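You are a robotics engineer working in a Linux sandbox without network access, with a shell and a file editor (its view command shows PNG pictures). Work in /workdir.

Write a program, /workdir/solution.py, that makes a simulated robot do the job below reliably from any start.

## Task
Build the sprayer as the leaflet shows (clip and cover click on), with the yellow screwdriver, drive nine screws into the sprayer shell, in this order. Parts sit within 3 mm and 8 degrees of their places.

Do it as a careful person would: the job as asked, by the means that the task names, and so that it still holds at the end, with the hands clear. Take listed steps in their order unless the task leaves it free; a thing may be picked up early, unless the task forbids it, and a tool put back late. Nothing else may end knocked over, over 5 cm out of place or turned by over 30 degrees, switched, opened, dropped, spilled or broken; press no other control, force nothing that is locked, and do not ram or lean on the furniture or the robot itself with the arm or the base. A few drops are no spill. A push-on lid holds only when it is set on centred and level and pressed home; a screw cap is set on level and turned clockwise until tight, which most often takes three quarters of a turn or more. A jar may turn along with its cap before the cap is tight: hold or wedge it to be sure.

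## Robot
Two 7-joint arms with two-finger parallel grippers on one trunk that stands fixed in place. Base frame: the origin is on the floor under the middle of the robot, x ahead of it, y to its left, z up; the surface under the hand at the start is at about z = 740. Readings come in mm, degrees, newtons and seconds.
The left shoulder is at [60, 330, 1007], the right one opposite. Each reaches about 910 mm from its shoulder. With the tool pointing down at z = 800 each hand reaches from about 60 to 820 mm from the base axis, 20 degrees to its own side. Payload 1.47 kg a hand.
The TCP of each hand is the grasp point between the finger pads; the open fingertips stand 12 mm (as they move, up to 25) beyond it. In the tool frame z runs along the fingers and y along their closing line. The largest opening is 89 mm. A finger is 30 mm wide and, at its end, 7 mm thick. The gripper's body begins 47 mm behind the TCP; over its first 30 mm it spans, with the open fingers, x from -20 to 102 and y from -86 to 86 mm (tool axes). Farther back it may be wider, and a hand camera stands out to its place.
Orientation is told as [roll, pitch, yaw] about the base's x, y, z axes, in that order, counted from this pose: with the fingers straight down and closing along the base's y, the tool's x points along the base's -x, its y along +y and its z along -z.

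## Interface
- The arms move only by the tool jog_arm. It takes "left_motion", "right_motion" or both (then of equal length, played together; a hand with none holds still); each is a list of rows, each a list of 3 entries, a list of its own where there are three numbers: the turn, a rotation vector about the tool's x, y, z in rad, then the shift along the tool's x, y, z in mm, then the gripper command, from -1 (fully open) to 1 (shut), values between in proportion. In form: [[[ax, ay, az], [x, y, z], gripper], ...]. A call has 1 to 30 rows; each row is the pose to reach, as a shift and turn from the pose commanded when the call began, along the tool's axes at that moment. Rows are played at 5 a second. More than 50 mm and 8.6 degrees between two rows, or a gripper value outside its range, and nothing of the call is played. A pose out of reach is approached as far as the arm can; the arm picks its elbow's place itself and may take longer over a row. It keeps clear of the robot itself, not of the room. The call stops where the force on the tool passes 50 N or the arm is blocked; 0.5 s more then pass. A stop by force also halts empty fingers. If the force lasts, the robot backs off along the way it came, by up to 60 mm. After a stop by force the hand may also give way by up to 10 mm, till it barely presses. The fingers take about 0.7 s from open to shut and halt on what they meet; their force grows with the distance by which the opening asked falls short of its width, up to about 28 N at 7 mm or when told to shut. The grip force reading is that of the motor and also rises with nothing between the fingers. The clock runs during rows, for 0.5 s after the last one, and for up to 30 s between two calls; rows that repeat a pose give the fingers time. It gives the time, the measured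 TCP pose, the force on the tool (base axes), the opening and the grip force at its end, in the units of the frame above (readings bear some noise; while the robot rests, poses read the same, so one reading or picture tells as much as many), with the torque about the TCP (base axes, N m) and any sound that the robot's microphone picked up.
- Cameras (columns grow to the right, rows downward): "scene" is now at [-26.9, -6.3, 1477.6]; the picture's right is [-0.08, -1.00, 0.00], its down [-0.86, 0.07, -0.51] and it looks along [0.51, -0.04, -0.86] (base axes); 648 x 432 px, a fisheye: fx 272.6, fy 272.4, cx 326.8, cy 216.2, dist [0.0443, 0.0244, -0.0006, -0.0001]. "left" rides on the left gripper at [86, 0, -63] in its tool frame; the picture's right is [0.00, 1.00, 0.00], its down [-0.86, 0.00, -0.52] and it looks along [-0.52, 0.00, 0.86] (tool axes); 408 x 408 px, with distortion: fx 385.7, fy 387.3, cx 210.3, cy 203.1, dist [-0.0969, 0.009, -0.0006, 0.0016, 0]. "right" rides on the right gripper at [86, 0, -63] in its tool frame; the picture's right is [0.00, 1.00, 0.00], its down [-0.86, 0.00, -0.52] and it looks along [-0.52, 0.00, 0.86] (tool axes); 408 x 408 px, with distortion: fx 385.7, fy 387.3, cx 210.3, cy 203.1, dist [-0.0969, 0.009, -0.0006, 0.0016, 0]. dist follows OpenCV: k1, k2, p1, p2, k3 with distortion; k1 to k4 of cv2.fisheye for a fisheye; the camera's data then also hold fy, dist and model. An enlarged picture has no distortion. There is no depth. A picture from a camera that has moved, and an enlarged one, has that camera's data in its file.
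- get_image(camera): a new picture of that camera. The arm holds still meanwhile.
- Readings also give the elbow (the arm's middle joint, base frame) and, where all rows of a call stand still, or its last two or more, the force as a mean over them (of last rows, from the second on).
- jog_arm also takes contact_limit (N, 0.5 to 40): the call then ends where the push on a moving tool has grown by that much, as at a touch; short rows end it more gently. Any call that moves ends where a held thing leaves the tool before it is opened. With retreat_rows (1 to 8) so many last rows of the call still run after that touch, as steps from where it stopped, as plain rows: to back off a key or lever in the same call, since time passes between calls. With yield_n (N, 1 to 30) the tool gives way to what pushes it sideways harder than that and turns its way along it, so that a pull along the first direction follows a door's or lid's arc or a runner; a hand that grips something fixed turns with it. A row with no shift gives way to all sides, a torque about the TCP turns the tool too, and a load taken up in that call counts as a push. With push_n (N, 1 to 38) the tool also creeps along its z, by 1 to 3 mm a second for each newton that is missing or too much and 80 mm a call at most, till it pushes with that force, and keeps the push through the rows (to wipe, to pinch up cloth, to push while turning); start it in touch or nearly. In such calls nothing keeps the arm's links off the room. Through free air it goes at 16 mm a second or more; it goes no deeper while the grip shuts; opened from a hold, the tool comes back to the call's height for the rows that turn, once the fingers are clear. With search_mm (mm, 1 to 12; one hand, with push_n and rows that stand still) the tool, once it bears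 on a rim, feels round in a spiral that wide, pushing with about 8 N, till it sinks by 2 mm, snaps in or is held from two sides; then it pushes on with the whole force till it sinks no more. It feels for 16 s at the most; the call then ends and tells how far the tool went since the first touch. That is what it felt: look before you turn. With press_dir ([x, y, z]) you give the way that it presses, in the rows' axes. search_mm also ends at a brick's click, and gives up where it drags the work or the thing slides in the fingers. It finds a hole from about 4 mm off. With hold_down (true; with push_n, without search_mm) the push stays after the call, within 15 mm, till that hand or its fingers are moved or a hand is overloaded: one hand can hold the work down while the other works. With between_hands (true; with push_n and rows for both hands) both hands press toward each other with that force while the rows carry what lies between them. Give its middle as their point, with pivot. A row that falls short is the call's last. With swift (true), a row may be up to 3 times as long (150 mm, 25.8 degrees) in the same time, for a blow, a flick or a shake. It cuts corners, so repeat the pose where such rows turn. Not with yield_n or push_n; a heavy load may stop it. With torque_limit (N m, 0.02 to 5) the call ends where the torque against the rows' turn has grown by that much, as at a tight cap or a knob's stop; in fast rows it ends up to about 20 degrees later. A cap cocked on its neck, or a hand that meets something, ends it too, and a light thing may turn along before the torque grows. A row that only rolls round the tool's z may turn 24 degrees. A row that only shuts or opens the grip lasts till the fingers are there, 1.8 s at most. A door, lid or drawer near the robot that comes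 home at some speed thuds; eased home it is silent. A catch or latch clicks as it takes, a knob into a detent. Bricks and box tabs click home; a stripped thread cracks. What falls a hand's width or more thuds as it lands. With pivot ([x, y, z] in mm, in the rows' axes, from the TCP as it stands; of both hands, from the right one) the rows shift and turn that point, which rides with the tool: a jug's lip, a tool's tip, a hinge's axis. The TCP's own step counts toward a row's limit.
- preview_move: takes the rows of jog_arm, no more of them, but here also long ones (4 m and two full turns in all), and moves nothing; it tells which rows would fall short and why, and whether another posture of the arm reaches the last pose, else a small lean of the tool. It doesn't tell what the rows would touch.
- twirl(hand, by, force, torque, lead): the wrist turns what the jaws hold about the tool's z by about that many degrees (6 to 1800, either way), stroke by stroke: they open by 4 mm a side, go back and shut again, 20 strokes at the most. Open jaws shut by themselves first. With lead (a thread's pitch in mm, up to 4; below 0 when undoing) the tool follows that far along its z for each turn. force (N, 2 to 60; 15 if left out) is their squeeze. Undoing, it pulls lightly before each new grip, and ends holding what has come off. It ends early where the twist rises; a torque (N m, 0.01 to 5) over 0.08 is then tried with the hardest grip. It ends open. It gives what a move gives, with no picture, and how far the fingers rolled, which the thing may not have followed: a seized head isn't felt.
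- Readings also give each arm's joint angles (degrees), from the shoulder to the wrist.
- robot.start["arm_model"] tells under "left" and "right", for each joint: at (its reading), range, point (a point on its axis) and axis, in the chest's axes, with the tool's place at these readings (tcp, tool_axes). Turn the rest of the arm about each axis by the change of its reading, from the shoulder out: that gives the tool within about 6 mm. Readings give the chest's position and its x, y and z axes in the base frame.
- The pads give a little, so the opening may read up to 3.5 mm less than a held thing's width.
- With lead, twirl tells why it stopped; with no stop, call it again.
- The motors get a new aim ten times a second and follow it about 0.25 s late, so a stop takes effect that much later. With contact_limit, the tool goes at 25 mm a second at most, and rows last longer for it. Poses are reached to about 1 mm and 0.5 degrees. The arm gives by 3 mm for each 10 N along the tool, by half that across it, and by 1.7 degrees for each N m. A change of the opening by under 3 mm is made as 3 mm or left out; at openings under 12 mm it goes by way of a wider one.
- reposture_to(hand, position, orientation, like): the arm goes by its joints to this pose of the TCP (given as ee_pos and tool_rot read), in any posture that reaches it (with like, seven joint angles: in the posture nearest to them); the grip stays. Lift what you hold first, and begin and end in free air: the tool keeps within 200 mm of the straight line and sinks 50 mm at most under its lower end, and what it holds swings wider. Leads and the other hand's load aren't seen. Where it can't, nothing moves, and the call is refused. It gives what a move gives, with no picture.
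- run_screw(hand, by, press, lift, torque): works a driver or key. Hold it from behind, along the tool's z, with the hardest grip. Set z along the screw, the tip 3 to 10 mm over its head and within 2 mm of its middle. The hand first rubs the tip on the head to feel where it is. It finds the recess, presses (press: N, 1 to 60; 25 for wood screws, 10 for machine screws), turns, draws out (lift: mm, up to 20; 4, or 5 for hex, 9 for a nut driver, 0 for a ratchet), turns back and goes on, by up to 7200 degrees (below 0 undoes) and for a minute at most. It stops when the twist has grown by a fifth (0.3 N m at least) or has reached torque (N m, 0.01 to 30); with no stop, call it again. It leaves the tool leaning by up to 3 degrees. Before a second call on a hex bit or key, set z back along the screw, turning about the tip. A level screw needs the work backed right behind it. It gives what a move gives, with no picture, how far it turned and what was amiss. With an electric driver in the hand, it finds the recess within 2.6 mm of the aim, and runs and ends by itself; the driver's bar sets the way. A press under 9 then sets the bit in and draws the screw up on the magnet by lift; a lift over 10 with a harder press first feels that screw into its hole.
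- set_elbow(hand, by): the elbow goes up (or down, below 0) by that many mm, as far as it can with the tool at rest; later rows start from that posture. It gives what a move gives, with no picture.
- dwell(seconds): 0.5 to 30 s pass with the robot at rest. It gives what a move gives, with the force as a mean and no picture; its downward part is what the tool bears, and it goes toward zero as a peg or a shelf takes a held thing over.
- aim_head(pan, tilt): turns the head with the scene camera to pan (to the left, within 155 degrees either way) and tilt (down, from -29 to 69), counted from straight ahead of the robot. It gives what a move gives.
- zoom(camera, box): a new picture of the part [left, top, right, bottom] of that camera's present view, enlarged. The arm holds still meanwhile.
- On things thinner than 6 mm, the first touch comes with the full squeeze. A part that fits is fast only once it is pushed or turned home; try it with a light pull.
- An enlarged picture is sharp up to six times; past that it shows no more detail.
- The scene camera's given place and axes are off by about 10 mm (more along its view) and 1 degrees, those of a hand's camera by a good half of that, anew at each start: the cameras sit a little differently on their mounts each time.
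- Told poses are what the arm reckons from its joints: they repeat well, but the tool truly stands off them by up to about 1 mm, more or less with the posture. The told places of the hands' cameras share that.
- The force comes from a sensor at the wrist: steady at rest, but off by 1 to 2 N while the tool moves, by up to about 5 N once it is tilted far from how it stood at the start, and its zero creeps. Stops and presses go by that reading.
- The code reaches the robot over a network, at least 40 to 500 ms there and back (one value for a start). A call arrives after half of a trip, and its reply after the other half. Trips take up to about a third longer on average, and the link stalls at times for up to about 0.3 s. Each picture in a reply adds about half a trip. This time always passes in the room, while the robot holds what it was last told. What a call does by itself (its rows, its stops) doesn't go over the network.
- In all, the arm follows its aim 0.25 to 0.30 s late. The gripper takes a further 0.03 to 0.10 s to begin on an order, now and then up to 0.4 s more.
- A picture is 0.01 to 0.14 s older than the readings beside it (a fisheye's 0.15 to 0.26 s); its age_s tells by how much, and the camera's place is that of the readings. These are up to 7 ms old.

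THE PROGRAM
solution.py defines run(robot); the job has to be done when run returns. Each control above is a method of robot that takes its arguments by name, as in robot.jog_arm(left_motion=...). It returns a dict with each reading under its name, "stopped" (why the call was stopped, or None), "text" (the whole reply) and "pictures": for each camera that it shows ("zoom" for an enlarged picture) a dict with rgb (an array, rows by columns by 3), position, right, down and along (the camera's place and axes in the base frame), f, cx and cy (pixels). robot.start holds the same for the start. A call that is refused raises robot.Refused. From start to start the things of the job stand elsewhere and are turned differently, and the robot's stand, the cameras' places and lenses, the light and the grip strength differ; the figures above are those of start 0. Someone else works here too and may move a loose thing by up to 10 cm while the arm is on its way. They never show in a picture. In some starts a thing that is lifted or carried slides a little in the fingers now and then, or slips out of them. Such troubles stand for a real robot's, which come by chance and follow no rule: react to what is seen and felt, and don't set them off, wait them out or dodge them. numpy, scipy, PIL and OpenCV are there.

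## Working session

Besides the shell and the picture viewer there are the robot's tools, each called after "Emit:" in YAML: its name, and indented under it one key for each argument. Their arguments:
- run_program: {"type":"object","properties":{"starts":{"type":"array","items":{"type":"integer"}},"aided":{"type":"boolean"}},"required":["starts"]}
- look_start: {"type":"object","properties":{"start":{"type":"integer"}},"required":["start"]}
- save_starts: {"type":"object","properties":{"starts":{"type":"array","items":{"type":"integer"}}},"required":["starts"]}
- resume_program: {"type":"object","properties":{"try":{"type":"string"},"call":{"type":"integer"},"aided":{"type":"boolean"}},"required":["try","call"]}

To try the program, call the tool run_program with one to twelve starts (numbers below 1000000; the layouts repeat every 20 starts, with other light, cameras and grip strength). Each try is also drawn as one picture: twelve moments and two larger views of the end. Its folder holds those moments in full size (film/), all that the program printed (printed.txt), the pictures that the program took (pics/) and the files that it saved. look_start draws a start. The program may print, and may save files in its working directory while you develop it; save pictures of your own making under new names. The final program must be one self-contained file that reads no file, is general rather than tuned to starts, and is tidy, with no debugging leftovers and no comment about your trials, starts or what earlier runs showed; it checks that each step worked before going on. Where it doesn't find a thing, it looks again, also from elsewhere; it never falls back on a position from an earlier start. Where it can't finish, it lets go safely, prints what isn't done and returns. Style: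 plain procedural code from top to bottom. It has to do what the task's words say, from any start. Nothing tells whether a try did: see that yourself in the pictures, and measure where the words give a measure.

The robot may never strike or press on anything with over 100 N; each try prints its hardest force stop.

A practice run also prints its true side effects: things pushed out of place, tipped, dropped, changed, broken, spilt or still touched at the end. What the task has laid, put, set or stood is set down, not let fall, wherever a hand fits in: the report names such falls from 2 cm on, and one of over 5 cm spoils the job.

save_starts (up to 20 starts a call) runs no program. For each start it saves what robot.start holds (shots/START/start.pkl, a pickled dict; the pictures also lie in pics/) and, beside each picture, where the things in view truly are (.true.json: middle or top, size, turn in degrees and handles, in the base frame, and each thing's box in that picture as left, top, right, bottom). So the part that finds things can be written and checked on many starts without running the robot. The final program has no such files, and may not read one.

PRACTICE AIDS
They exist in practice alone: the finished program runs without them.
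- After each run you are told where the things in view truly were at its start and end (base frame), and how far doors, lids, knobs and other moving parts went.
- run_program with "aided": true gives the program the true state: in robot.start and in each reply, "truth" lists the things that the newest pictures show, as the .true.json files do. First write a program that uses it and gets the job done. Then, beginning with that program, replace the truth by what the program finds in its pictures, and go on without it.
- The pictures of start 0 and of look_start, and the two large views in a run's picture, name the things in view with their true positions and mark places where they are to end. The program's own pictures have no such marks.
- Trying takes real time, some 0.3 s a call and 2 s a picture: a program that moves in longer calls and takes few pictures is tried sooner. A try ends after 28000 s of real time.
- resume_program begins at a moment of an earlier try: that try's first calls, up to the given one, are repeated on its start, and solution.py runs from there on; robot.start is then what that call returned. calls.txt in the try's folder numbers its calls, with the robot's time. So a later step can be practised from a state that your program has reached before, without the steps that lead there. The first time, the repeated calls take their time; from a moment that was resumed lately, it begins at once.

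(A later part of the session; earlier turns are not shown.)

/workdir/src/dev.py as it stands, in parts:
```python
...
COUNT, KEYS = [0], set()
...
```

```bash
cd /workdir && grep -v "home\|lower" runs/027_start0/out.txt | cut -c1-230 | head -220
```

```text
reposture left [108.1, 26.6, -71.2, 109.2, 31.6, 33.5, -6.1] [48.26, 10.24, -4.45, 110.25, -12.96, 29.96, 23.69] [520.9, -95.06, 1003.58]
   -> [48.5, 10.3, -4.7, 110.1, -12.7, 30.2, 23.8] (np.float64(0.7652326174476449), np.float64(0.3055936891081463))
found cover 6.84
found driver 1.59 [700.47, -347.08, 755.48]
found holder 1.43 [652.75, -290.19, 774.57]
found cell 1.7 [489.55, 250.54, 756.89]
found clip 1.86 [373.52, 224.31, 745.84]
found switch 1.81 [400.35, -24.14, 750.29]
found head 1.63 [517.55, 356.42, 753.4]
CHECKPOINT motor 90 69.3
===== motor 69.3 10.95
inspect motor left 1.54 [628.24, 225.87, 759.36] [-96.2, -0.62, 0.0] moved [0.7, 0.64] ground [0.74, 0.62] 
 plan motor left True 1.58 30.5 0.0 hold [0.0, 0.0, 27.95] [0.0, -0.0, -1.0] tool z [-0.0, 0.0, -1.0] goal [612.99, -23.17, 778.65] [0.0, 0.0, 1.0]
reposture left [52.3, 39.4, -56.0, 89.5, 34.2, 69.4, -30.0] [10.65, 26.71, -0.01, 90.83, -0.03, 62.38, -9.39] [644.38, 220.38, 908.78]
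   -> [10.7, 26.7, 0.0, 90.7, 0.0, 62.5, -9.6] (np.float64(0.581994091117521), np.float64(0.17914583583485277))
  hover 1.58 [0.03, -0.15, 0.0] 0.0
  width 30.9 30.5 28.0 [-0.2, 0.0, 0.1]
   glance motor moved 0.35 share 0.98 None [-0.59, 0.16, 0.57] w 30.9
   glance motor moved 1.45 share 0.91 0.98 [-1.3, 0.9, 1.49] w 30.9
reposture right [136.3, -48.2, -72.6, 135.7, -86.0, 76.1, -77.7] [56.13, -8.69, -8.84, 139.38, -52.62, 34.67, -92.23] [425.04, -22.26, 941.34]
   -> [56.5, -8.8, -9.1, 139.1, -52.1, 35.2, -92.7] (np.float64(0.062425884302151055), np.float64(0.20193958681866714))
   watcher blocked True
   watch cost 7.14 2
   watch motor 0.8 slid 1.59 [-1.03, 1.06, 0.38] [-0.08, 2.58, 0.11] [0.75, 0.77, 0.67, 0.8, 0.79, 0.77, 0.8, 0.46]  [612.86, -22.15, 818.0] [611.83, -23.21, 817.62]
   placed motor 0 -1.62 [0.58, -0.58, -1.63]
 seated motor left 1.84 [0.88, 0.51, -0.6] [-0.23, -0.46, -0.0]
CHECKPOINT head 126 128.6
===== head 128.6 14.19
inspect head left 1.75 [516.92, 356.66, 753.11] [29.11, -0.43, -0.1] moved [0.73, 0.71] ground [0.11, 0.45] 
 plan head left True 1.2 26 0.0 hold [-0.0, 0.0, 22.24] [0.0, 0.0, -1.0] tool z [0.0, 0.0, -1.0] goal [612.92, -58.57, 778.65] [0.0, 0.0, 1.0]
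  hover 1.81 [-0.15, -0.16, -0.0] 0.0
  width 25.8 26 28.2 [0.0, -0.1, 0.0]
   glance head moved 0.35 share 0.99 None [0.52, -0.18, -0.56] w 25.8
   glance head moved 0.6 share 0.99 0.99 [-0.34, 0.4, 0.13] w 25.8
   placed head 0 -1.05 [0.99, -0.23, -1.05]
 seated head left 1.88 [0.16, 0.24, -0.66] [-0.58, -0.58, -0.63]
CHECKPOINT clip 148 161.6
===== clip 161.6 19.47
inspect clip right 1.81 [372.82, 223.64, 746.0] [129.77, -87.8, -178.69] moved [0.99, 1.04] ground [0.0, 2.2] 
 plan clip right False 6.4 31.6 0.0 hold [20.88, 0.0, 0.0] [-1.0, 0.0, -0.0] tool z [0.0, -0.0, -1.0] goal [376.0, 30.0, 746.0] [1.0, 0.0, 0.0]
  hover 1.88 [0.42, 0.48, 0.0] 0.0
  width 31.6 31.6 27.8 [0.3, -0.1, -0.2]
   glance clip moved 0.87 share 0.98 None [-0.75, 0.32, -0.21] w 31.6
   glance clip moved 0.35 share 0.96 0.98 [0.63, -0.13, -0.61] w 31.6
   placed clip 0 -0.7 [0.2, 0.62, -0.7]
inspect clip left 1.92 [376.11, 30.29, 745.91] [-136.56, -89.7, 106.34] moved [0.7, 0.49] ground [0.09, 0.3] 
 plan clip right True 5.18 31.6 0.0 hold [17.64, 0.0, 23.64] [-0.42, 0.0, -0.91] tool z [0.78, -0.46, -0.42] goal [612.99, -23.17, 784.15] [0.0, 0.0, 1.0]
  hover 1.84 [-1.03, -0.21, 0.0] 0.0
  width 31.6 31.6 27.7 [0.7, -0.7, 0.6]
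   glance clip moved 1.39 share 0.88 None [0.39, 1.06, 0.5] w 31.6
   glance clip moved 1.46 share 0.97 0.88 [0.54, -0.57, -1.64] w 31.6
reposture left [108.2, -20.9, -64.5, 128.8, -40.8, 44.3, -132.5] [41.54, -8.61, -2.79, 130.93, -13.42, 35.68, -151.87] [464.02, 29.76, 988.21]
   -> [42.9, -8.6, -4.2, 131.0, -13.4, 35.6, -152.1] (np.float64(0.6214585559128806), np.float64(0.2515530255380053))
   watch cost 4.41 2
   watch clip 0.99 slid 0.58 [-0.45, 0.23, 0.14] [-1.31, -1.06, -0.3] [0.99, 0.99, 0.99, 0.99, 0.99, 0.99, 0.49, 0.56]  [613.41, -23.43, 824.25] [613.18, -22.97, 824.31]
   placed clip 0 0.7 [0.96, 0.01, 0.71]
 seated clip right 1.82 [0.03, -0.26, 1.47] [0.43, -0.25, 0.25]
   touch 1.25
      > None HEARD snap
   pressed -0.45
 seated clip right 1.92 [-0.35, -0.08, -0.2] [0.68, 0.88, -1.34]
CHECKPOINT filter 216 300.5
===== filter 300.5 35.14
 refit shell [9, 8] [0.16, -0.84, 0.0] 0.01
inspect filter left 1.86 [561.37, 232.91, 758.09] [-96.02, 0.16, 0.0] moved [0.65, 0.18] ground [0.09, 0.16] 
 plan filter left True 2.93 30 0.0 hold [0.0, -1.91, 28.08] [0.0, 0.17, -0.98] tool z [0.17, -0.02, -0.98] goal [612.91, -139.43, 778.65] [-0.0, -0.0, 1.0]
  hover 1.92 [0.08, -0.19, -0.0] 0.0
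  width 29.9 30 28.1 [0.0, 0.3, 0.2]
   glance filter moved 0.36 share 0.96 None [-0.05, -0.1, 0.47] w 29.9
   glance filter moved 0.47 share 0.96 0.96 [-0.73, 0.06, 1.1] w 29.9
   placed filter 0 -1.05 [0.4, -0.06, -1.04]
 seated filter left 1.9 [-0.47, 0.65, -0.83] [0.01, 0.5, 0.0]
CHECKPOINT green 250 345.8
===== green 345.8 37.75
inspect green left 1.66 [614.64, 91.0, 763.16] [-95.8, 0.13, 0.4] moved [0.43, 0.49] ground [0.06, 0.42] 
 plan green right True 1.23 1.6 0.0 hold [5.3, 0.0, 26.15] [-0.09, 0.0, -1.0] tool z [0.01, 0.09, -1.0] goal [613.0, -98.33, 777.35] [-0.0, -0.0, 1.0]
  hover 1.45 [-0.92, -0.52, -0.0] 0.0
  width 1.7 1.6 23.5 [2.6, 0.2, -0.1]
   glance green moved 0.99 share 0.8 None [-0.67, 0.17, -0.15] w 1.7
   glance green moved 0.21 share 0.9 0.8 [0.07, -0.01, 0.13] w 1.7
   placed green 0 -0.45 [-0.01, -0.02, -0.47]
 seated green right 1.45 [0.03, -0.19, -0.59] [-0.18, 0.24, 0.08]
CHECKPOINT jet 274 385.5
===== jet 385.5 40.9
inspect jet left 1.84 [554.7, 173.21, 754.9] [-96.27, 0.04, 0.0] moved [1.06, 0.31] ground [0.2, 0.04] 
 plan jet left True 4.46 14 0.0 hold [-3.5, 0.0, 25.91] [0.57, 0.0, -0.82] tool z [-0.06, -0.57, -0.82] goal [612.83, -173.43, 778.65] [-0.0, -0.0, 1.0]
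  hover 1.89 [0.19, 0.39, -0.0] 0.0
  width 13.9 14 27.7 [-0.3, 0.4, -0.1]
   glance jet moved 0.74 share 0.92 None [0.14, 0.37, 0.59] w 13.9
   glance jet moved 0.51 share 0.94 0.92 [0.59, -0.01, -0.08] w 13.9
   placed jet 0 -0.45 [1.11, 0.92, -0.46]
 seated jet left 1.9 [-0.42, 0.75, -0.98] [0.15, -1.09, 0.0]
CHECKPOINT lamp 297 424.0
===== lamp 424.0 42.57
inspect lamp left 1.71 [547.05, 93.65, 761.19] [-96.39, -0.59, 0.25] moved [0.43, 0.76] ground [0.1, 0.64] 
 plan lamp right True 1.25 1.6 0.0 hold [0.0, 0.0, 30.51] [0.0, -0.0, -1.0] tool z [-0.0, 0.0, -1.0] goal [612.79, -190.93, 781.15] [-0.0, -0.0, 1.0]
reposture left [64.7, 36.9, -57.8, 102.1, 45.8, 68.9, 49.5] [13.27, 22.65, 4.87, 104.88, 11.97, 55.74, 70.75] [566.72, 127.71, 863.88]
   -> [13.3, 22.6, 4.8, 104.9, 12.1, 55.7, 70.8] (np.float64(0.7546610334862274), np.float64(0.15227710371024136))
  hover 1.5 [-0.89, -0.67, 0.0] 0.0
  width 1.7 1.6 23.7 [0.6, -0.3, 0.1]
   glance lamp moved 0.87 share 0.8 None [-0.46, 0.27, 0.23] w 1.7
   glance lamp moved 0.46 share 0.82 0.8 [-0.4, 0.24, 0.02] w 1.7
   placed lamp 0 -0.55 [0.54, 0.53, -0.55]
 seated lamp right 1.31 [0.25, 0.23, -0.62] [-0.44, -1.08, -0.34]
CHECKPOINT black 320 460.3
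===== black 460.3 45.87
inspect black left 1.82 [458.85, 196.98, 762.21] [-96.12, 0.27, 0.02] moved [0.98, 0.32] ground [0.12, 0.27] 
 plan black right True 3.12 16 0.0 hold [0.0, 12.0, 30.3] [0.0, -0.0, -1.0] tool z [-0.0, 0.0, -1.0] goal [487.36, -25.05, 777.05] [-0.0, -0.0, 1.0]
  hover 1.89 [-0.16, -0.32, -0.0] 0.0
  width 16.0 16 28.2 [0.2, -0.2, 0.2]
   glance black moved 1.09 share 0.85 None [-0.11, 0.82, 0.57] w 16.0
   glance black moved 0.73 share 0.96 0.85 [-0.36, 0.38, 0.06] w 16.0
   placed black 0 -0.06 [0.4, 0.3, -0.04]
reposture right [-83.3, -48.6, 100.5, 105.1, 50.6, 72.3, 2.2] [34.78, 16.97, -0.01, 108.79, -0.0, 54.3, 34.89] [499.25, -24.93, 887.76]
   -> [34.5, 17.0, 0.2, 108.6, 0.0, 54.6, 35.1] (np.float64(0.4963391655255403), np.float64(0.33032896778803655))
 seated black right 1.6 [0.69, 0.03, -0.01] [0.36, -0.88, 0.12]
CHECKPOINT red 346 503.8
===== red 503.8 48.53
inspect red left 1.86 [508.46, 191.86, 762.29] [-96.28, 0.33, -0.05] moved [1.09, 0.46] ground [0.19, 0.33] 
 plan red left True 2.81 16 0.0 hold [0.0, -6.0, 30.3] [0.0, -0.0, -1.0] tool z [-0.0, 0.0, -1.0] goal [559.06, -25.21, 777.05] [-0.0, -0.0, 1.0]
  hover 1.87 [0.22, -0.16, -0.0] 0.0
  width 16.0 16 27.9 [-0.2, 0.2, -0.1]
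   glance red moved 0.17 share 0.95 None [0.05, 0.01, 0.03] w 16.0
   glance red moved 0.45 share 1.0 0.95 [-0.45, 0.1, 0.08] w 16.0
   placed red 0 0.04 [0.54, 0.03, 0.04]
 seated red left 1.69 [-0.24, 0.55, -0.44] [0.04, -0.42, 0.44]
CHECKPOINT cell 370 537.0
===== cell 537.0 50.71
reposture left [53.3, -12.3, -50.7, 143.3, 1.2, 38.1, 121.8] [-1.2, -7.64, 3.8, 142.86, 16.88, 39.53, 110.07] [469.07, 284.34, 879.72]
   -> [-0.9, -7.8, 3.5, 143.1, 16.6, 39.3, 110.1] (np.float64(0.5739762138309638), np.float64(0.24728735497069354))
inspect cell left 1.86 [488.0, 250.51, 756.69] [-96.27, 0.0, -0.06] moved [1.0, 0.3] ground [0.41, 0.06] 
 plan cell left True 2.25 18 0.0 hold [0.0, 0.0, 23.37] [0.0, -0.0, -1.0] tool z [-0.0, 0.0, -1.0] goal [523.16, -25.13, 780.45] [-0.0, -0.0, 1.0]
  hover 1.91 [0.19, -0.11, -0.0] 0.0
  width 18.0 18 28.2 [-0.2, 0.3, 0.0]
   glance cell moved 0.28 share 0.97 None [-0.21, -0.11, 0.29] w 18.0
   glance cell moved 0.73 share 0.88 0.97 [-0.71, 0.29, 0.37] w 18.0
   placed cell 0 -0.46 [0.27, -0.33, -0.46]
 seated cell left 1.83 [-0.29, -0.0, -0.1] [-0.46, -0.0, -0.5]
CHECKPOINT switch 394 566.2
===== switch 566.2 52.33
inspect switch left 1.79 [399.98, -24.81, 750.07] [57.96, 0.15, 0.13] moved [0.8, 0.8] ground [0.43, 0.2] 
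 plan switch left True 1.1 6.4 0.0 hold [-0.0, 0.0, 23.85] [0.0, 0.0, -1.0] tool z [0.0, 0.0, -1.0] goal [574.48, -63.24, 780.45] [-0.0, -0.0, 1.0]
  hover 1.77 [0.53, 0.02, -0.0] 0.0
  width 6.5 6.4 27.6 [0.1, 0.0, -0.3]
   glance switch moved 0.27 share 0.9 None [-0.05, -0.19, 0.17] w 6.5
   glance switch moved 0.71 share 0.6 0.9 [-0.66, 0.53, 0.41] w 6.5
   watcher blocked True
   watch cost 9.77 2
   watch switch 0.88 slid 1.66 [-0.49, 1.25, 0.99] [-0.13, -0.16, 0.15] [0.88, 0.57, 0.81, 0.82, 0.82, 0.51, 0.35, 0.39]  [574.71, -63.36, 821.4] [573.46, -62.87, 820.41]
   placed switch 0 -0.35 [0.41, -0.33, -0.35]
 seated switch left 1.76 [-0.45, 0.42, -0.1] [0.76, 0.32, -0.56]
CHECKPOINT cover 426 615.7
===== cover 615.7 56.24
reposture left [4.5, 35.7, 46.7, 95.9, -41.5, 55.9, -113.4] [45.18, 26.66, -3.83, 98.1, -8.62, 46.68, -132.69] [535.33, -63.63, 883.23]
   -> [43.1, 26.7, -1.5, 98.0, -9.8, 46.8, -132.0] (np.float64(0.8223351693455165), np.float64(0.14349015758141628))
 seated motor left 1.28 [-0.89, 0.03, -0.66] [-0.14, -0.46, 0.0]
 seated head right 1.84 [-0.57, -0.07, -1.13] [0.23, 0.66, 0.31]
 seated clip right 1.93 [-1.16, -0.37, -0.13] [0.66, 0.87, -1.06]
 seated filter right 1.83 [-0.63, 1.08, -0.7] [0.12, -0.18, 0.0]
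 seated green right 1.39 [0.48, 0.6, 0.53] [0.66, -0.52, -1.61]
reposture right [41.1, 52.6, -45.6, 60.2, 39.7, 90.7, 21.7] [16.27, 44.69, 2.12, 62.26, 5.91, 82.59, 36.7] [649.88, -112.45, 898.74]
   -> [16.2, 44.7, 2.1, 62.0, 5.9, 82.8, 36.7] (np.float64(0.4788174592370311), np.float64(0.0585698335218803))
 seated jet right 1.5 [-0.52, 0.56, -0.46] [0.54, 0.18, 0.0]
 seated lamp right 1.23 [-0.59, 0.49, -0.07] [-0.69, 1.57, 0.52]
 seated black right 1.56 [-0.83, 0.19, 0.0] [0.59, 1.66, 0.49]
 seated red left 1.73 [-0.25, -0.28, -0.16] [-0.01, -0.12, -0.05]
 seated cell right 1.84 [-0.7, -1.16, 0.5] [-1.32, -0.0, -2.96]
 seated switch right 1.24 [-0.06, 0.61, 0.13] [-0.51, 0.12, 0.03]
 refit shell [9, 9] [0.03, 0.33, 0.0] 0.07
inspect cover right 2 [447.32, -425.62, 753.44] [-128.51, 0.22, -0.08] moved [1.57, 0.24] ground [0.06, 0.23] 
 plan cover right True 0.59 15 0.0 hold [-9.5, -18.41, 14.7] [0.0, -0.09, -1.0] tool z [-0.07, 0.05, -1.0] goal [553.03, -100.06, 791.15] [-0.0, -0.0, 1.0]
  hover 1.6 [-0.28, -0.92, 0.0] 0.0
  width 15.3 15 28.6 [0.4, -0.3, -0.2]
reposture left [39.8, 30.8, -47.5, 87.6, 56.6, 87.4, 62.9] [-4.61, 23.2, 11.47, 90.17, 33.02, 73.0, 74.48] [615.65, 152.83, 982.21]
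   -> [-4.0, 23.1, 10.6, 90.2, 33.5, 73.2, 74.2] (np.float64(0.6464812162447524), np.float64(0.11698231646645013))
   watch cost 0.81 2
   watch cover 1.0 slid 1.62 [-0.73, 1.29, 0.43] [0.17, 0.03, 0.23] [0.88, 1.0, 0.88, 1.0, 0.75, 0.88, 0.75, 1.0]  [553.45, -99.36, 831.05] [552.68, -100.65, 830.68]
   placed cover 0 12.75 [0.79, -0.28, 12.85]
reposture left [-1.8, -12.2, 65.5, 128.4, -30.7, 44.5, -95.5] [77.81, -4.42, -10.48, 126.75, -44.84, 51.58, -85.95] [341.53, -78.13, 982.0]
   -> [72.7, -4.6, -5.5, 127.2, -44.6, 51.1, -86.0] (np.float64(0.6485981183555287), np.float64(0.19441242360359048))
   watch cost 0.77 2
   watch cover 1.12 slid 2.04 [-0.4, 0.37, -0.55] [-1.54, 0.77, 0.15] [1.12, 1.12, 1.0, 1.12, 0.75, 1.12, 0.75, 1.12]  [553.63, -100.2, 831.71] [553.27, -100.58, 832.29]
   placed cover 1 17.52 [0.53, 0.37, 17.56]
   placed cover 2 1.02 [-0.04, -0.24, 1.03]
 seated cover right 2 [-1.03, 0.24, 1.34] [0.08, 0.08, -0.18]
   touch -0.03
      > stopped in row 20 (right hand): the force on the tool changed by as much as was asked; the commanded pose now lies on the row's line, as far along as  HEARD snap
   pressed -1.23
 seated cover right 2 [-0.68, 0.72, 0.42] [-0.12, 0.2, 0.23]
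CHECKPOINT screws 547 812.9
  screw contrast 6 0.029999999329447746
  screw contrast 8 0.019999999552965164
  screw contrast 7 0.009999999776482582
  screw contrast 5 -0.029999999329447746
  screw contrast 1 -0.03999999910593033
  screw contrast 0 0.03999999910593033
  screw contrast 2 0.0
  screw contrast 3 0.03999999910593033
  screw contrast 4 -0.019999999552965164
   tumbled 1.59 against 1.58
inspect driver right 1.58 [699.29, -345.71, 757.16] [15.47, -0.09, -0.0] moved [2.47, 0.1] ground [0.16, 0.09] 
 plan driver right 0.82 290 [-22.73, 0.0, 15.49] [0.17, 0.0, -0.98]
  hover 1.81 [0.41, 0.24, -0.0] 0.0
  width 34.3 34 28.0 [0.0, -1.0, -0.6]
  level True
   watcher blocked True
   watch cost 4.68 2
   watch driver 0.75 slid 1.74 [1.41, 0.54, 1.06] [-0.66, 0.34, -1.04] [0.72, 0.64, 0.75, 0.71, 0.73, 0.75, 0.57, 0.65]  [573.71, -91.57, 903.58] [572.37, -91.09, 904.76]
   glance driver moved 6.88 share 0.91 None [-0.56, 0.86, 0.05] w 34.3
  well 6 0 depth 7.93
  pushed [0.75, -0.09, -8.03] [-1.6, -2.3, 8.6]
short 6.14 0.2 0 3
   glance driver moved 0.89 share 0.94 0.91 [0.5, 0.08, -0.23] w 34.3
  well 8 0 depth 7.93
  pushed [0.85, -0.28, -8.23] [-1.1, -1.7, 8.8]
   glance driver moved 0.58 share 0.94 0.94 [-0.35, -0.04, 0.06] w 34.3
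  well 7 0 depth 7.74
  pushed [0.38, 0.52, -8.04] [-1.3, -2.3, 7.6]
   glance driver moved 0.97 share 0.88 0.94 [0.16, 0.26, 0.27] w 34.3
  well 5 0 depth 7.94
```

View /workdir/runs/027_start0/film.png

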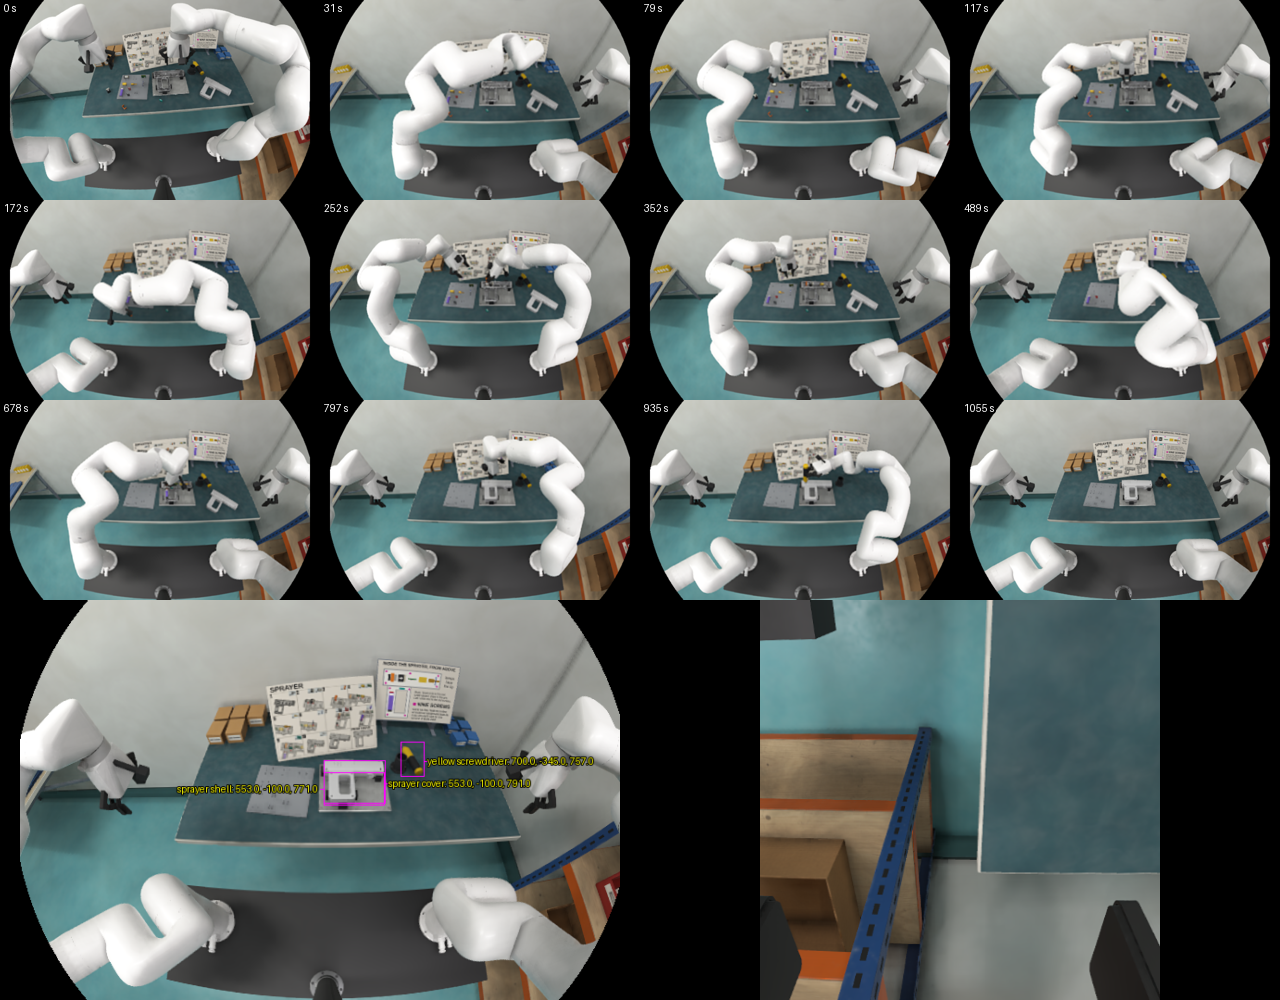

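```bash
cd /workdir && grep -v "home\|lower" runs/027_start0/out.txt | cut -c1-200 | tail -32; grep -c home runs/027_start0/out.txt; ls runs/027_start0
```

```text
  well 0 0 depth 7.74
  pushed [1.57, 0.37, -8.84] [-0.7, -1.6, 9.0]
short 8.45 0.56 0 3
   glance driver moved 0.91 share 0.86 0.92 [0.15, -0.06, 0.57] w 34.3
  well 2 0 depth 7.63
  pushed [1.05, -0.03, -8.23] [-0.7, -2.9, 9.7]
short 7.6 0.29 0 3
   glance driver moved 0.54 share 0.89 0.86 [0.04, 0.1, -0.34] w 34.3
  well 3 0 depth 7.62
  pushed [1.45, -0.53, -8.72] [-0.2, -1.3, 8.4]
short 7.89 0.54 0 3
   glance driver moved 1.57 share 0.87 0.89 [-0.27, -0.32, -0.2] w 34.3
  well 4 0 depth 7.52
  pushed [1.15, -0.27, -7.92] [-2.3, -2.2, 10.1]
short 6.39 0.22 0 3
  level True
   glance driver moved 1.69 share 0.96 0.87 [-0.86, 0.35, 0.23] w 34.3
   watcher blocked True
   watch cost inf 0
   placed driver 0 -0.04 [0.08, 0.33, -0.13]
  screw contrast 6 0.47999998927116394
  screw contrast 8 0.5
  screw contrast 7 0.5899999737739563
  screw contrast 5 0.5699999928474426
  screw contrast 1 0.5600000023841858
  screw contrast 0 0.5699999928474426
  screw contrast 2 0.5600000023841858
  screw contrast 3 0.550000011920929
  screw contrast 4 0.5400000214576721
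   tumbled 1.61 against 1.62
inspect driver right 1.62 [700.29, -345.34, 757.22] [14.18, -0.17, -0.0] moved [1.09, 1.3] ground [0.22, 0.17] 
DONE 1055.0 122.92
43
calls.txt
cp_black.pkl
cp_cell.pkl
cp_clip.pkl
cp_cover.pkl
cp_filter.pkl
cp_green.pkl
cp_head.pkl
cp_jet.pkl
cp_lamp.pkl
cp_motor.pkl
cp_red.pkl
cp_screws.pkl
cp_switch.pkl
film
film.png
log.pkl
out.txt
pics
printed.txt
solution.py
```

Emit:
run_program:
  starts: [2,4,5,6,7,8]

```text
start 2: the program ran to its end; ended at 1234 s after 706 calls; force stops 0; side effects: none; picture: runs/028_start2/film.png
truly, at the start (base frame, mm): pump motor middle [619.0, 350.0, 760.0], turned -111.0 degrees; pump head middle [478.0, 285.0, 759.0], turned -44.0 degrees; green circuit board middle [579.0, 220.0, 763.0], turned -106.0 degrees; line filter middle [555.0, 369.0, 758.0], turned -111.0 degrees; brass jet middle [535.0, 301.0, 755.0], turned 74.0 degrees; blue lamp board middle [516.0, 234.0, 761.0], turned -106.0 degrees; red contact middle [496.0, 338.0, 762.0], turned -106.0 degrees; black contact middle [448.0, 352.0, 762.0], turned -106.0 degrees; sprayer cell middle [487.0, 399.0, 757.0], turned -106.0 degrees; teal micro switch middle [303.0, 1.0, 750.0], turned 156.0 degrees; orange motor clip middle [686.0, 46.0, 746.0], turned -121.0 degrees; sprayer cover middle [462.0, -274.0, 753.0], turned -131.0 degrees; yellow screwdriver middle [727.0, -186.0, 757.0], turned 41.0 degrees; sprayer shell middle [503.0, 0.0, 771.0], turned -90.0 degrees; grey parts board middle [526.0, 307.0, 749.0], turned -106.0 degrees; leaflet middle [822.0, 164.0, 873.0], turned -89.0 degrees
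truly, at the end (base frame, mm): pump motor middle [563.0, 77.0, 778.0], turned -50.0 degrees; pump head middle [563.0, 42.0, 778.0], turned -90.0 degrees; green circuit board middle [561.0, 2.0, 777.0], turned -90.0 degrees; line filter middle [563.0, -38.0, 778.0], turned -53.0 degrees; brass jet middle [563.0, -83.0, 778.0], turned 34.0 degrees; blue lamp board middle [563.0, -90.0, 781.0], turned -90.0 degrees; red contact middle [509.0, 75.0, 777.0], turned -90.0 degrees; black contact middle [437.0, 76.0, 777.0], turned -90.0 degrees; sprayer cell middle [474.0, 75.0, 780.0], turned -90.0 degrees; orange motor clip middle [563.0, 77.0, 784.0], turned -90.0 degrees; sprayer cover middle [503.0, 1.0, 791.0], turned -90.0 degrees; yellow screwdriver middle [728.0, -186.0, 757.0], turned 41.0 degrees; sprayer shell middle [503.0, 1.0, 771.0], turned -90.0 degrees; grey parts board middle [526.0, 307.0, 749.0], turned -106.0 degrees

start 4: the program ran to its end; ended at 1318 s after 809 calls; force stops 0; side effects: none; picture: runs/028_start4/film.png
truly, at the start (base frame, mm): pump motor middle [595.0, 175.0, 760.0], turned -102.0 degrees; pump head middle [402.0, 109.0, 759.0], turned 88.0 degrees; green circuit board middle [559.0, 43.0, 763.0], turned -105.0 degrees; line filter middle [530.0, 191.0, 758.0], turned -102.0 degrees; brass jet middle [512.0, 123.0, 755.0], turned 75.0 degrees; blue lamp board middle [495.0, 56.0, 761.0], turned -105.0 degrees; red contact middle [472.0, 159.0, 762.0], turned -105.0 degrees; black contact middle [424.0, 172.0, 762.0], turned -105.0 degrees; sprayer cell middle [461.0, 220.0, 757.0], turned -105.0 degrees; orange motor clip middle [360.0, -56.0, 746.0], turned -6.0 degrees; sprayer cover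 middle [461.0, -555.0, 753.0], turned -119.0 degrees; yellow screwdriver middle [369.0, -208.0, 763.0], turned -99.0 degrees; sprayer shell middle [503.0, -200.0, 771.0], turned -90.0 degrees; grey parts board middle [503.0, 128.0, 749.0], turned -105.0 degrees
truly, at the end (base frame, mm): pump motor middle [562.0, -123.0, 778.0], turned -68.0 degrees; pump head middle [563.0, -159.0, 778.0], turned -90.0 degrees; green circuit board middle [560.0, -197.0, 777.0], turned -90.0 degrees; line filter middle [563.0, -238.0, 778.0], turned -180.0 degrees; brass jet middle [563.0, -283.0, 778.0], turned 29.0 degrees; blue lamp board middle [563.0, -290.0, 781.0], turned -90.0 degrees; red contact middle [509.0, -124.0, 777.0], turned -90.0 degrees; black contact middle [437.0, -124.0, 777.0], turned 90.0 degrees; sprayer cell middle [474.0, -124.0, 780.0], turned -90.0 degrees; orange motor clip middle [563.0, -123.0, 784.0], turned -90.0 degrees; sprayer cover middle [503.0, -199.0, 791.0], turned -90.0 degrees; yellow screwdriver middle [370.0, -208.0, 763.0], turned -99.0 degrees; sprayer shell middle [503.0, -199.0, 771.0], turned -90.0 degrees

start 5: the program ran to its end; ended at 1207 s after 680 calls; force stops 0; side effects: none; picture: runs/028_start5/film.png
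truly, at the start (base frame, mm): pump motor middle [560.0, 246.0, 760.0], turned -102.0 degrees; pump head middle [345.0, -142.0, 753.0], turned -61.0 degrees; green circuit board middle [556.0, 110.0, 763.0], turned -91.0 degrees; line filter middle [493.0, 247.0, 758.0], turned -102.0 degrees; brass jet middle [492.0, 176.0, 755.0], turned 90.0 degrees; blue lamp board middle [491.0, 107.0, 761.0], turned -91.0 degrees; red contact middle [445.0, 202.0, 762.0], turned -91.0 degrees; black contact middle [395.0, 203.0, 762.0], turned -91.0 degrees; sprayer cell middle [420.0, 259.0, 757.0], turned -91.0 degrees; teal micro switch middle [520.0, 346.0, 750.0], turned 57.0 degrees; orange motor clip middle [724.0, 124.0, 746.0], turned 31.0 degrees; sprayer cover middle [467.0, -398.0, 753.0], turned 61.0 degrees; yellow screwdriver middle [715.0, -334.0, 757.0], turned -26.0 degrees; sprayer shell middle [503.0, -100.0, 771.0], turned -90.0 degrees; grey parts board middle [482.0, 180.0, 749.0], turned -91.0 degrees; leaflet middle [862.0, 34.0, 873.0], turned -89.0 degrees
truly, at the end (base frame, mm): pump motor middle [563.0, -23.0, 778.0], turned -51.0 degrees; green circuit board middle [561.0, -97.0, 777.0], turned -90.0 degrees; line filter middle [564.0, -138.0, 778.0], turned -51.0 degrees; brass jet middle [563.0, -184.0, 778.0], turned 0.0 degrees; blue lamp board middle [563.0, -190.0, 781.0], turned -90.0 degrees; red contact middle [508.0, -24.0, 777.0], turned -89.0 degrees; black contact middle [438.0, -25.0, 777.0], turned -90.0 degrees; sprayer cell middle [473.0, -24.0, 780.0], turned -90.0 degrees; teal micro switch middle [525.0, -63.0, 780.0], turned -90.0 degrees; orange motor clip middle [563.0, -23.0, 784.0], turned -90.0 degrees; sprayer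 cover middle [503.0, -99.0, 791.0], turned -90.0 degrees; yellow screwdriver middle [716.0, -335.0, 757.0], turned -26.0 degrees; sprayer shell middle [503.0, -100.0, 771.0], turned -90.0 degrees

start 6: the program ran to its end; ended at 1317 s after 737 calls; force stops 0; side effects: none; picture: runs/028_start6/film.png
truly, at the start (base frame, mm): pump motor middle [589.0, 219.0, 760.0], turned -89.0 degrees; pump head middle [559.0, 36.0, 759.0], turned -75.0 degrees; green circuit board middle [621.0, 87.0, 763.0], turned -75.0 degrees; line filter middle [524.0, 202.0, 758.0], turned -89.0 degrees; brass jet middle [542.0, 134.0, 755.0], turned 105.0 degrees; blue lamp board middle [559.0, 67.0, 761.0], turned -75.0 degrees; red contact middle [489.0, 146.0, 762.0], turned -75.0 degrees; black contact middle [441.0, 133.0, 762.0], turned -75.0 degrees; sprayer cell middle [450.0, 193.0, 757.0], turned -75.0 degrees; teal micro switch middle [709.0, 0.0, 750.0], turned -128.0 degrees; orange motor clip middle [699.0, -85.0, 746.0], turned -26.0 degrees; sprayer cover middle [485.0, -540.0, 753.0], turned -81.0 degrees; yellow screwdriver middle [725.0, -263.0, 757.0], turned 49.0 degrees; sprayer shell middle [553.0, -150.0, 771.0], turned -90.0 degrees; grey parts board middle [531.0, 134.0, 749.0], turned -75.0 degrees
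truly, at the end (base frame, mm): pump motor middle [613.0, -73.0, 778.0], turned -69.0 degrees; pump head middle [613.0, -109.0, 778.0], turned -90.0 degrees; green circuit board middle [611.0, -147.0, 777.0], turned -90.0 degrees; line filter middle [614.0, -188.0, 778.0], turned -70.0 degrees; brass jet middle [613.0, -233.0, 778.0], turned 17.0 degrees; blue lamp board middle [613.0, -240.0, 781.0], turned -90.0 degrees; red contact middle [559.0, -74.0, 777.0], turned -90.0 degrees; black contact middle [487.0, -74.0, 777.0], turned -90.0 degrees; sprayer cell middle [523.0, -74.0, 780.0], turned -90.0 degrees; teal micro switch middle [575.0, -112.0, 780.0], turned 90.0 degrees; orange motor clip middle [613.0, -73.0, 784.0], turned -90.0 degrees; sprayer cover middle [553.0, -149.0, 791.0], turned -90.0 degrees; yellow screwdriver middle [725.0, -263.0, 757.0], turned 49.0 degrees; sprayer shell middle [553.0, -149.0, 771.0], turned -90.0 degrees

start 7: the program ran to its end; ended at 1405 s after 705 calls; force stops 0; side effects: none; picture: runs/028_start7/film.png
truly, at the start (base frame, mm): pump motor middle [625.0, 248.0, 760.0], turned -112.0 degrees; pump head middle [702.0, -37.0, 753.0], turned 45.0 degrees; green circuit board middle [595.0, 116.0, 763.0], turned -102.0 degrees; line filter middle [559.0, 262.0, 758.0], turned -112.0 degrees; brass jet middle [545.0, 192.0, 755.0], turned 79.0 degrees; blue lamp board middle [531.0, 125.0, 761.0], turned -102.0 degrees; red contact middle [503.0, 227.0, 762.0], turned -102.0 degrees; black contact middle [454.0, 237.0, 762.0], turned -102.0 degrees; sprayer cell middle [488.0, 287.0, 757.0], turned -102.0 degrees; teal micro switch middle [590.0, 243.0, 756.0], turned 79.0 degrees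; orange motor clip middle [699.0, 65.0, 746.0], turned 28.0 degrees; sprayer cover middle [528.0, -515.0, 753.0], turned -41.0 degrees; yellow screwdriver middle [712.0, -224.0, 757.0], turned 170.0 degrees; sprayer shell middle [553.0, -100.0, 771.0], turned -90.0 degrees; grey parts board middle [535.0, 197.0, 749.0], turned -102.0 degrees
truly, at the end (base frame, mm): pump motor middle [613.0, -24.0, 778.0], turned -75.0 degrees; pump head middle [613.0, -59.0, 778.0], turned -90.0 degrees; green circuit board middle [611.0, -98.0, 777.0], turned -90.0 degrees; line filter middle [613.0, -139.0, 778.0], turned -75.0 degrees; brass jet middle [612.0, -184.0, 778.0], turned -25.0 degrees; blue lamp board middle [612.0, -190.0, 781.0], turned -90.0 degrees; red contact middle [558.0, -25.0, 777.0], turned -90.0 degrees; black contact middle [487.0, -24.0, 777.0], turned -90.0 degrees; sprayer cell middle [523.0, -25.0, 780.0], turned -90.0 degrees; teal micro switch middle [574.0, -63.0, 780.0], turned -90.0 degrees; orange motor clip middle [613.0, -23.0, 784.0], turned -90.0 degrees; sprayer cover middle [553.0, -100.0, 791.0], turned -90.0 degrees; yellow screwdriver middle [714.0, -226.0, 757.0], turned 169.0 degrees; sprayer shell middle [553.0, -100.0, 771.0], turned -90.0 degrees

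start 8: the program ran to its end; ended at 1503 s after 788 calls; force stops 0; side effects: none; picture: runs/028_start8/film.png
truly, at the start (base frame, mm): pump motor middle [660.0, 238.0, 760.0], turned -89.0 degrees; pump head middle [487.0, -29.0, 753.0], turned 141.0 degrees; green circuit board middle [687.0, 105.0, 763.0], turned -78.0 degrees; line filter middle [595.0, 224.0, 758.0], turned -89.0 degrees; brass jet middle [610.0, 155.0, 755.0], turned 103.0 degrees; blue lamp board middle [625.0, 87.0, 761.0], turned -78.0 degrees; red contact middle [558.0, 169.0, 762.0], turned -78.0 degrees; black contact middle [509.0, 158.0, 762.0], turned -78.0 degrees; sprayer cell middle [520.0, 218.0, 757.0], turned -78.0 degrees; teal micro switch middle [523.0, -125.0, 750.0], turned 107.0 degrees; orange motor clip middle [743.0, 68.0, 749.0], turned -37.0 degrees; sprayer cover middle [607.0, -462.0, 753.0], turned 21.0 degrees; yellow screwdriver middle [495.0, -233.0, 757.0], turned 31.0 degrees; sprayer shell middle [653.0, -150.0, 771.0], turned -90.0 degrees; grey parts board middle [599.0, 155.0, 749.0], turned -78.0 degrees
truly, at the end (base frame, mm): pump motor middle [713.0, -73.0, 778.0], turned -77.0 degrees; pump head middle [713.0, -108.0, 778.0], turned -90.0 degrees; green circuit board middle [711.0, -147.0, 777.0], turned -90.0 degrees; line filter middle [713.0, -189.0, 778.0], turned -77.0 degrees; brass jet middle [713.0, -233.0, 778.0], turned -35.0 degrees; blue lamp board middle [713.0, -240.0, 781.0], turned -90.0 degrees; red contact middle [658.0, -75.0, 777.0], turned -90.0 degrees; black contact middle [587.0, -74.0, 777.0], turned -90.0 degrees; sprayer cell middle [622.0, -74.0, 780.0], turned -90.0 degrees;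 orange motor clip middle [713.0, -73.0, 784.0], turned -90.0 degrees; sprayer cover middle [653.0, -150.0, 791.0], turned -90.0 degrees; yellow screwdriver middle [495.0, -235.0, 757.0], turned 31.0 degrees; sprayer shell middle [653.0, -149.0, 771.0], turned -90.0 degrees
```

```bash
cd /workdir && cat > tools/summ.py <<'E'
import sys,glob,re,os
for d in sorted(glob.glob('/workdir/runs/%s_start*'%sys.argv[1]), key=lambda s:int(s.split('start')[-1])):
    if len(sys.argv)>2 and d.split('start')[-1] not in sys.argv[2:]: continue
    L=open(d+'/out.txt').read().split('\n'); print('##',os.path.basename(d)); part=''
    seats=[]
    for l in L:
        s=l.strip()
        if s.startswith('====='): part=s.split()[1]
        if s.startswith('CHECKPOINT screws'): part='screws'
        show=any(k in s for k in ('TROUBLE','FAILED','DONE','RECHECK','let go','NEW KEYS','refused','via ','spots','CHAOS'))
        if s.startswith('>') and 'snap' not in s and 'left the tool' not in s: show=True
        if s.startswith('placed') and int(s.split()[2])>0: show=True
        if s.startswith('well ') and int(s.split()[2])>0: show=True
        if s.startswith('plan ') and ' False ' in s: show=True; s=s[:40]
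        if s.startswith('inspect') and float(s.split()[3])<1.4: show=True; s=s[:100]
        if s.startswith('seated') and float(s.split()[3])<1.15: show=True
        if s.startswith('watch cost') and not s.endswith('2'): show=True
        if s.startswith('level False'): show=True
        if show: print('  ',part,'|',s[:170])
    c=[float(l.split()[-1]) for l in L if 'screw contrast' in l][-9:]
    if c: print('   screws min %.2f'%min(c))
E
python tools/summ.py 028
```

```text
## 028_start2
   clip | plan clip right False 7.32 31.6 0.0 hold
   clip | NEW KEYS [('right hand out of reach, approached as far as the arm can', 'row 15 (row 15: the arm would meet the other arm; short by 14.0 mm and 4.0 degrees)')]
   clip | refused
   clip | via (450, 260, 940) True
   clip | refused
   cell | TROUBLE the left hand was stopped on its way: stopped in row 6 (left hand): the held thing left the tool; the commanded pose is now the measured one 592.1
   cell | let go: the cell has slipped out of the fingers
   cell | spots cell [[449.39, 138.0, 745.0]] near [479.83, 231.62, 802.31]
   cell | inspect cell left 1.37 [453.07, 137.46, 748.89] [-89.97, 0.0, 0.23] moved [5.38, 89.97] ground [0.11
   cover | placed cover 1 18.2 [-0.22, -0.15, 18.19]
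   cover | placed cover 2 15.9 [0.98, -1.0, 16.07]
   cover | placed cover 3 15.0 [-0.46, -0.87, 15.3]
   cover | placed cover 4 15.6 [1.04, 0.07, 15.81]
   cover | placed cover 5 16.4 [-0.08, -1.79, 16.49]
   cover | placed cover 6 2.0 [0.01, 0.35, 1.9]
   screws | DONE 1233.5 153.65
   screws min 0.46
## 028_start4
   head | placed head 1 -1.42 [-0.1, 0.4, -1.42]
   clip | plan clip left False 6.54 31.6 0.0 hold 
   filter | TROUBLE the filter has slipped out of the fingers 398.1
   filter | let go: the filter has slipped out of the fingers
   filter | spots filter [[565.61, -233.63, 772.65], [360.5, -201.16, 779.57]] near [562.62, -238.92, 818.19]
   filter | plan filter right False 5.97 19.8 0.0 ho
   black | TROUBLE the right hand was stopped on its way: stopped in row 4 (right hand): the held thing left the tool; the commanded pose is now the measured one 647.5
   black | let go: the black has slipped out of the fingers
   black | spots black [[431.0, 124.49, 762.03], [267.9, 87.65, 745.0], [448.47, 203.57, 771.02], [476.82, 196.69, 771.02], [522.7, -95.69, 782.65], [268.19, -11.73, 745.0]] near [4
   black | watch cost 5.27 3
   cover | seated motor right 1.03 [0.15, 0.96, 0.56] [-0.74, 1.11, -0.0]
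   screws | level False
   screws | well 1 1 depth 7.08
   screws | level False
   screws | DONE 1317.7 174.25
   screws min 0.32
## 028_start5
   motor | inspect motor left 1.18 [560.43, 245.71, 759.23] [-91.0, 0.42, 0.0] moved [0.96, 0.43] ground [0.86,
   clip | plan clip left False 6.57 31.6 0.0 hold 
   cover | TROUBLE the fingers met something beside the cover 824.0
   screws | DONE 1207.2 124.47
   screws min 0.50
## 028_start6
   motor | inspect motor left 1.32 [588.38, 218.78, 760.51] [-75.34, 1.06, 0.0] moved [1.05, 1.07] ground [0.44
   head | watch cost 14.66 1
   clip | plan clip right False 6.46 31.6 0.0 hold
   cover | seated motor right 1.07 [0.1, -0.32, -0.12] [-0.75, 1.53, -0.0]
   cover | placed cover 1 17.4 [0.66, 0.28, 17.33]
   cover | placed cover 2 17.3 [0.94, 0.14, 17.23]
   cover | placed cover 3 14.5 [-0.33, 0.1, 14.73]
   cover | placed cover 4 2.4 [0.5, 0.66, 2.33]
   screws | well 6 1 depth -0.7
   screws | well 6 2 depth 7.7
   screws | DONE 1316.8 141.43
   screws min 0.50
## 028_start7
   head | placed head 1 -1.08 [0.43, 0.01, -1.07]
   clip | plan clip left False 6.55 31.6 0.0 hold 
   switch | placed switch 1 -0.51 [-0.29, 0.34, -0.52]
   cover | placed cover 1 1.4 [0.38, -0.01, 1.54]
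   screws | well 6 1 depth -0.4
   screws | well 6 2 depth 6.9
   screws | watch cost inf 0
   screws | DONE 1404.7 139.43
   screws min 0.39
## 028_start8
   motor | watch cost inf 0
   head | watch cost 15.48 1
   clip | plan clip right False 8.99 31.6 0.0 hold
   cover | placed cover 1 2.15 [0.58, 0.04, 2.29]
   screws | level False
   screws | watch cost 11.32 1
   screws | watch cost 10.89 1
   screws | watch cost 11.03 1
   screws | watch cost inf 0
   screws | watch cost inf 0
   screws | well 3 1 depth 3.34
   screws | well 3 2 depth 3.14
   screws | well 3 3 depth 3.44
   screws | well 3 4 depth 3.34
   screws | well 3 5 depth 3.54
   screws | well 3 6 depth 3.14
   screws | well 3 7 depth 3.34
   screws | watch cost inf 0
   screws | well 3 8 depth 3.44
   screws | well 3 9 depth 3.24
   screws | well 3 10 depth -1.86
   screws | well 3 11 depth -4.56
   screws | well 3 12 depth 3.24
   screws | well 3 13 depth -2.36
   screws | TROUBLE the driver does not find its way into a well 1286.1
   screws | level False
   screws | watch cost inf 0
   screws | level False
   screws | DONE 1503.2 160.42
   screws min 0.49
```

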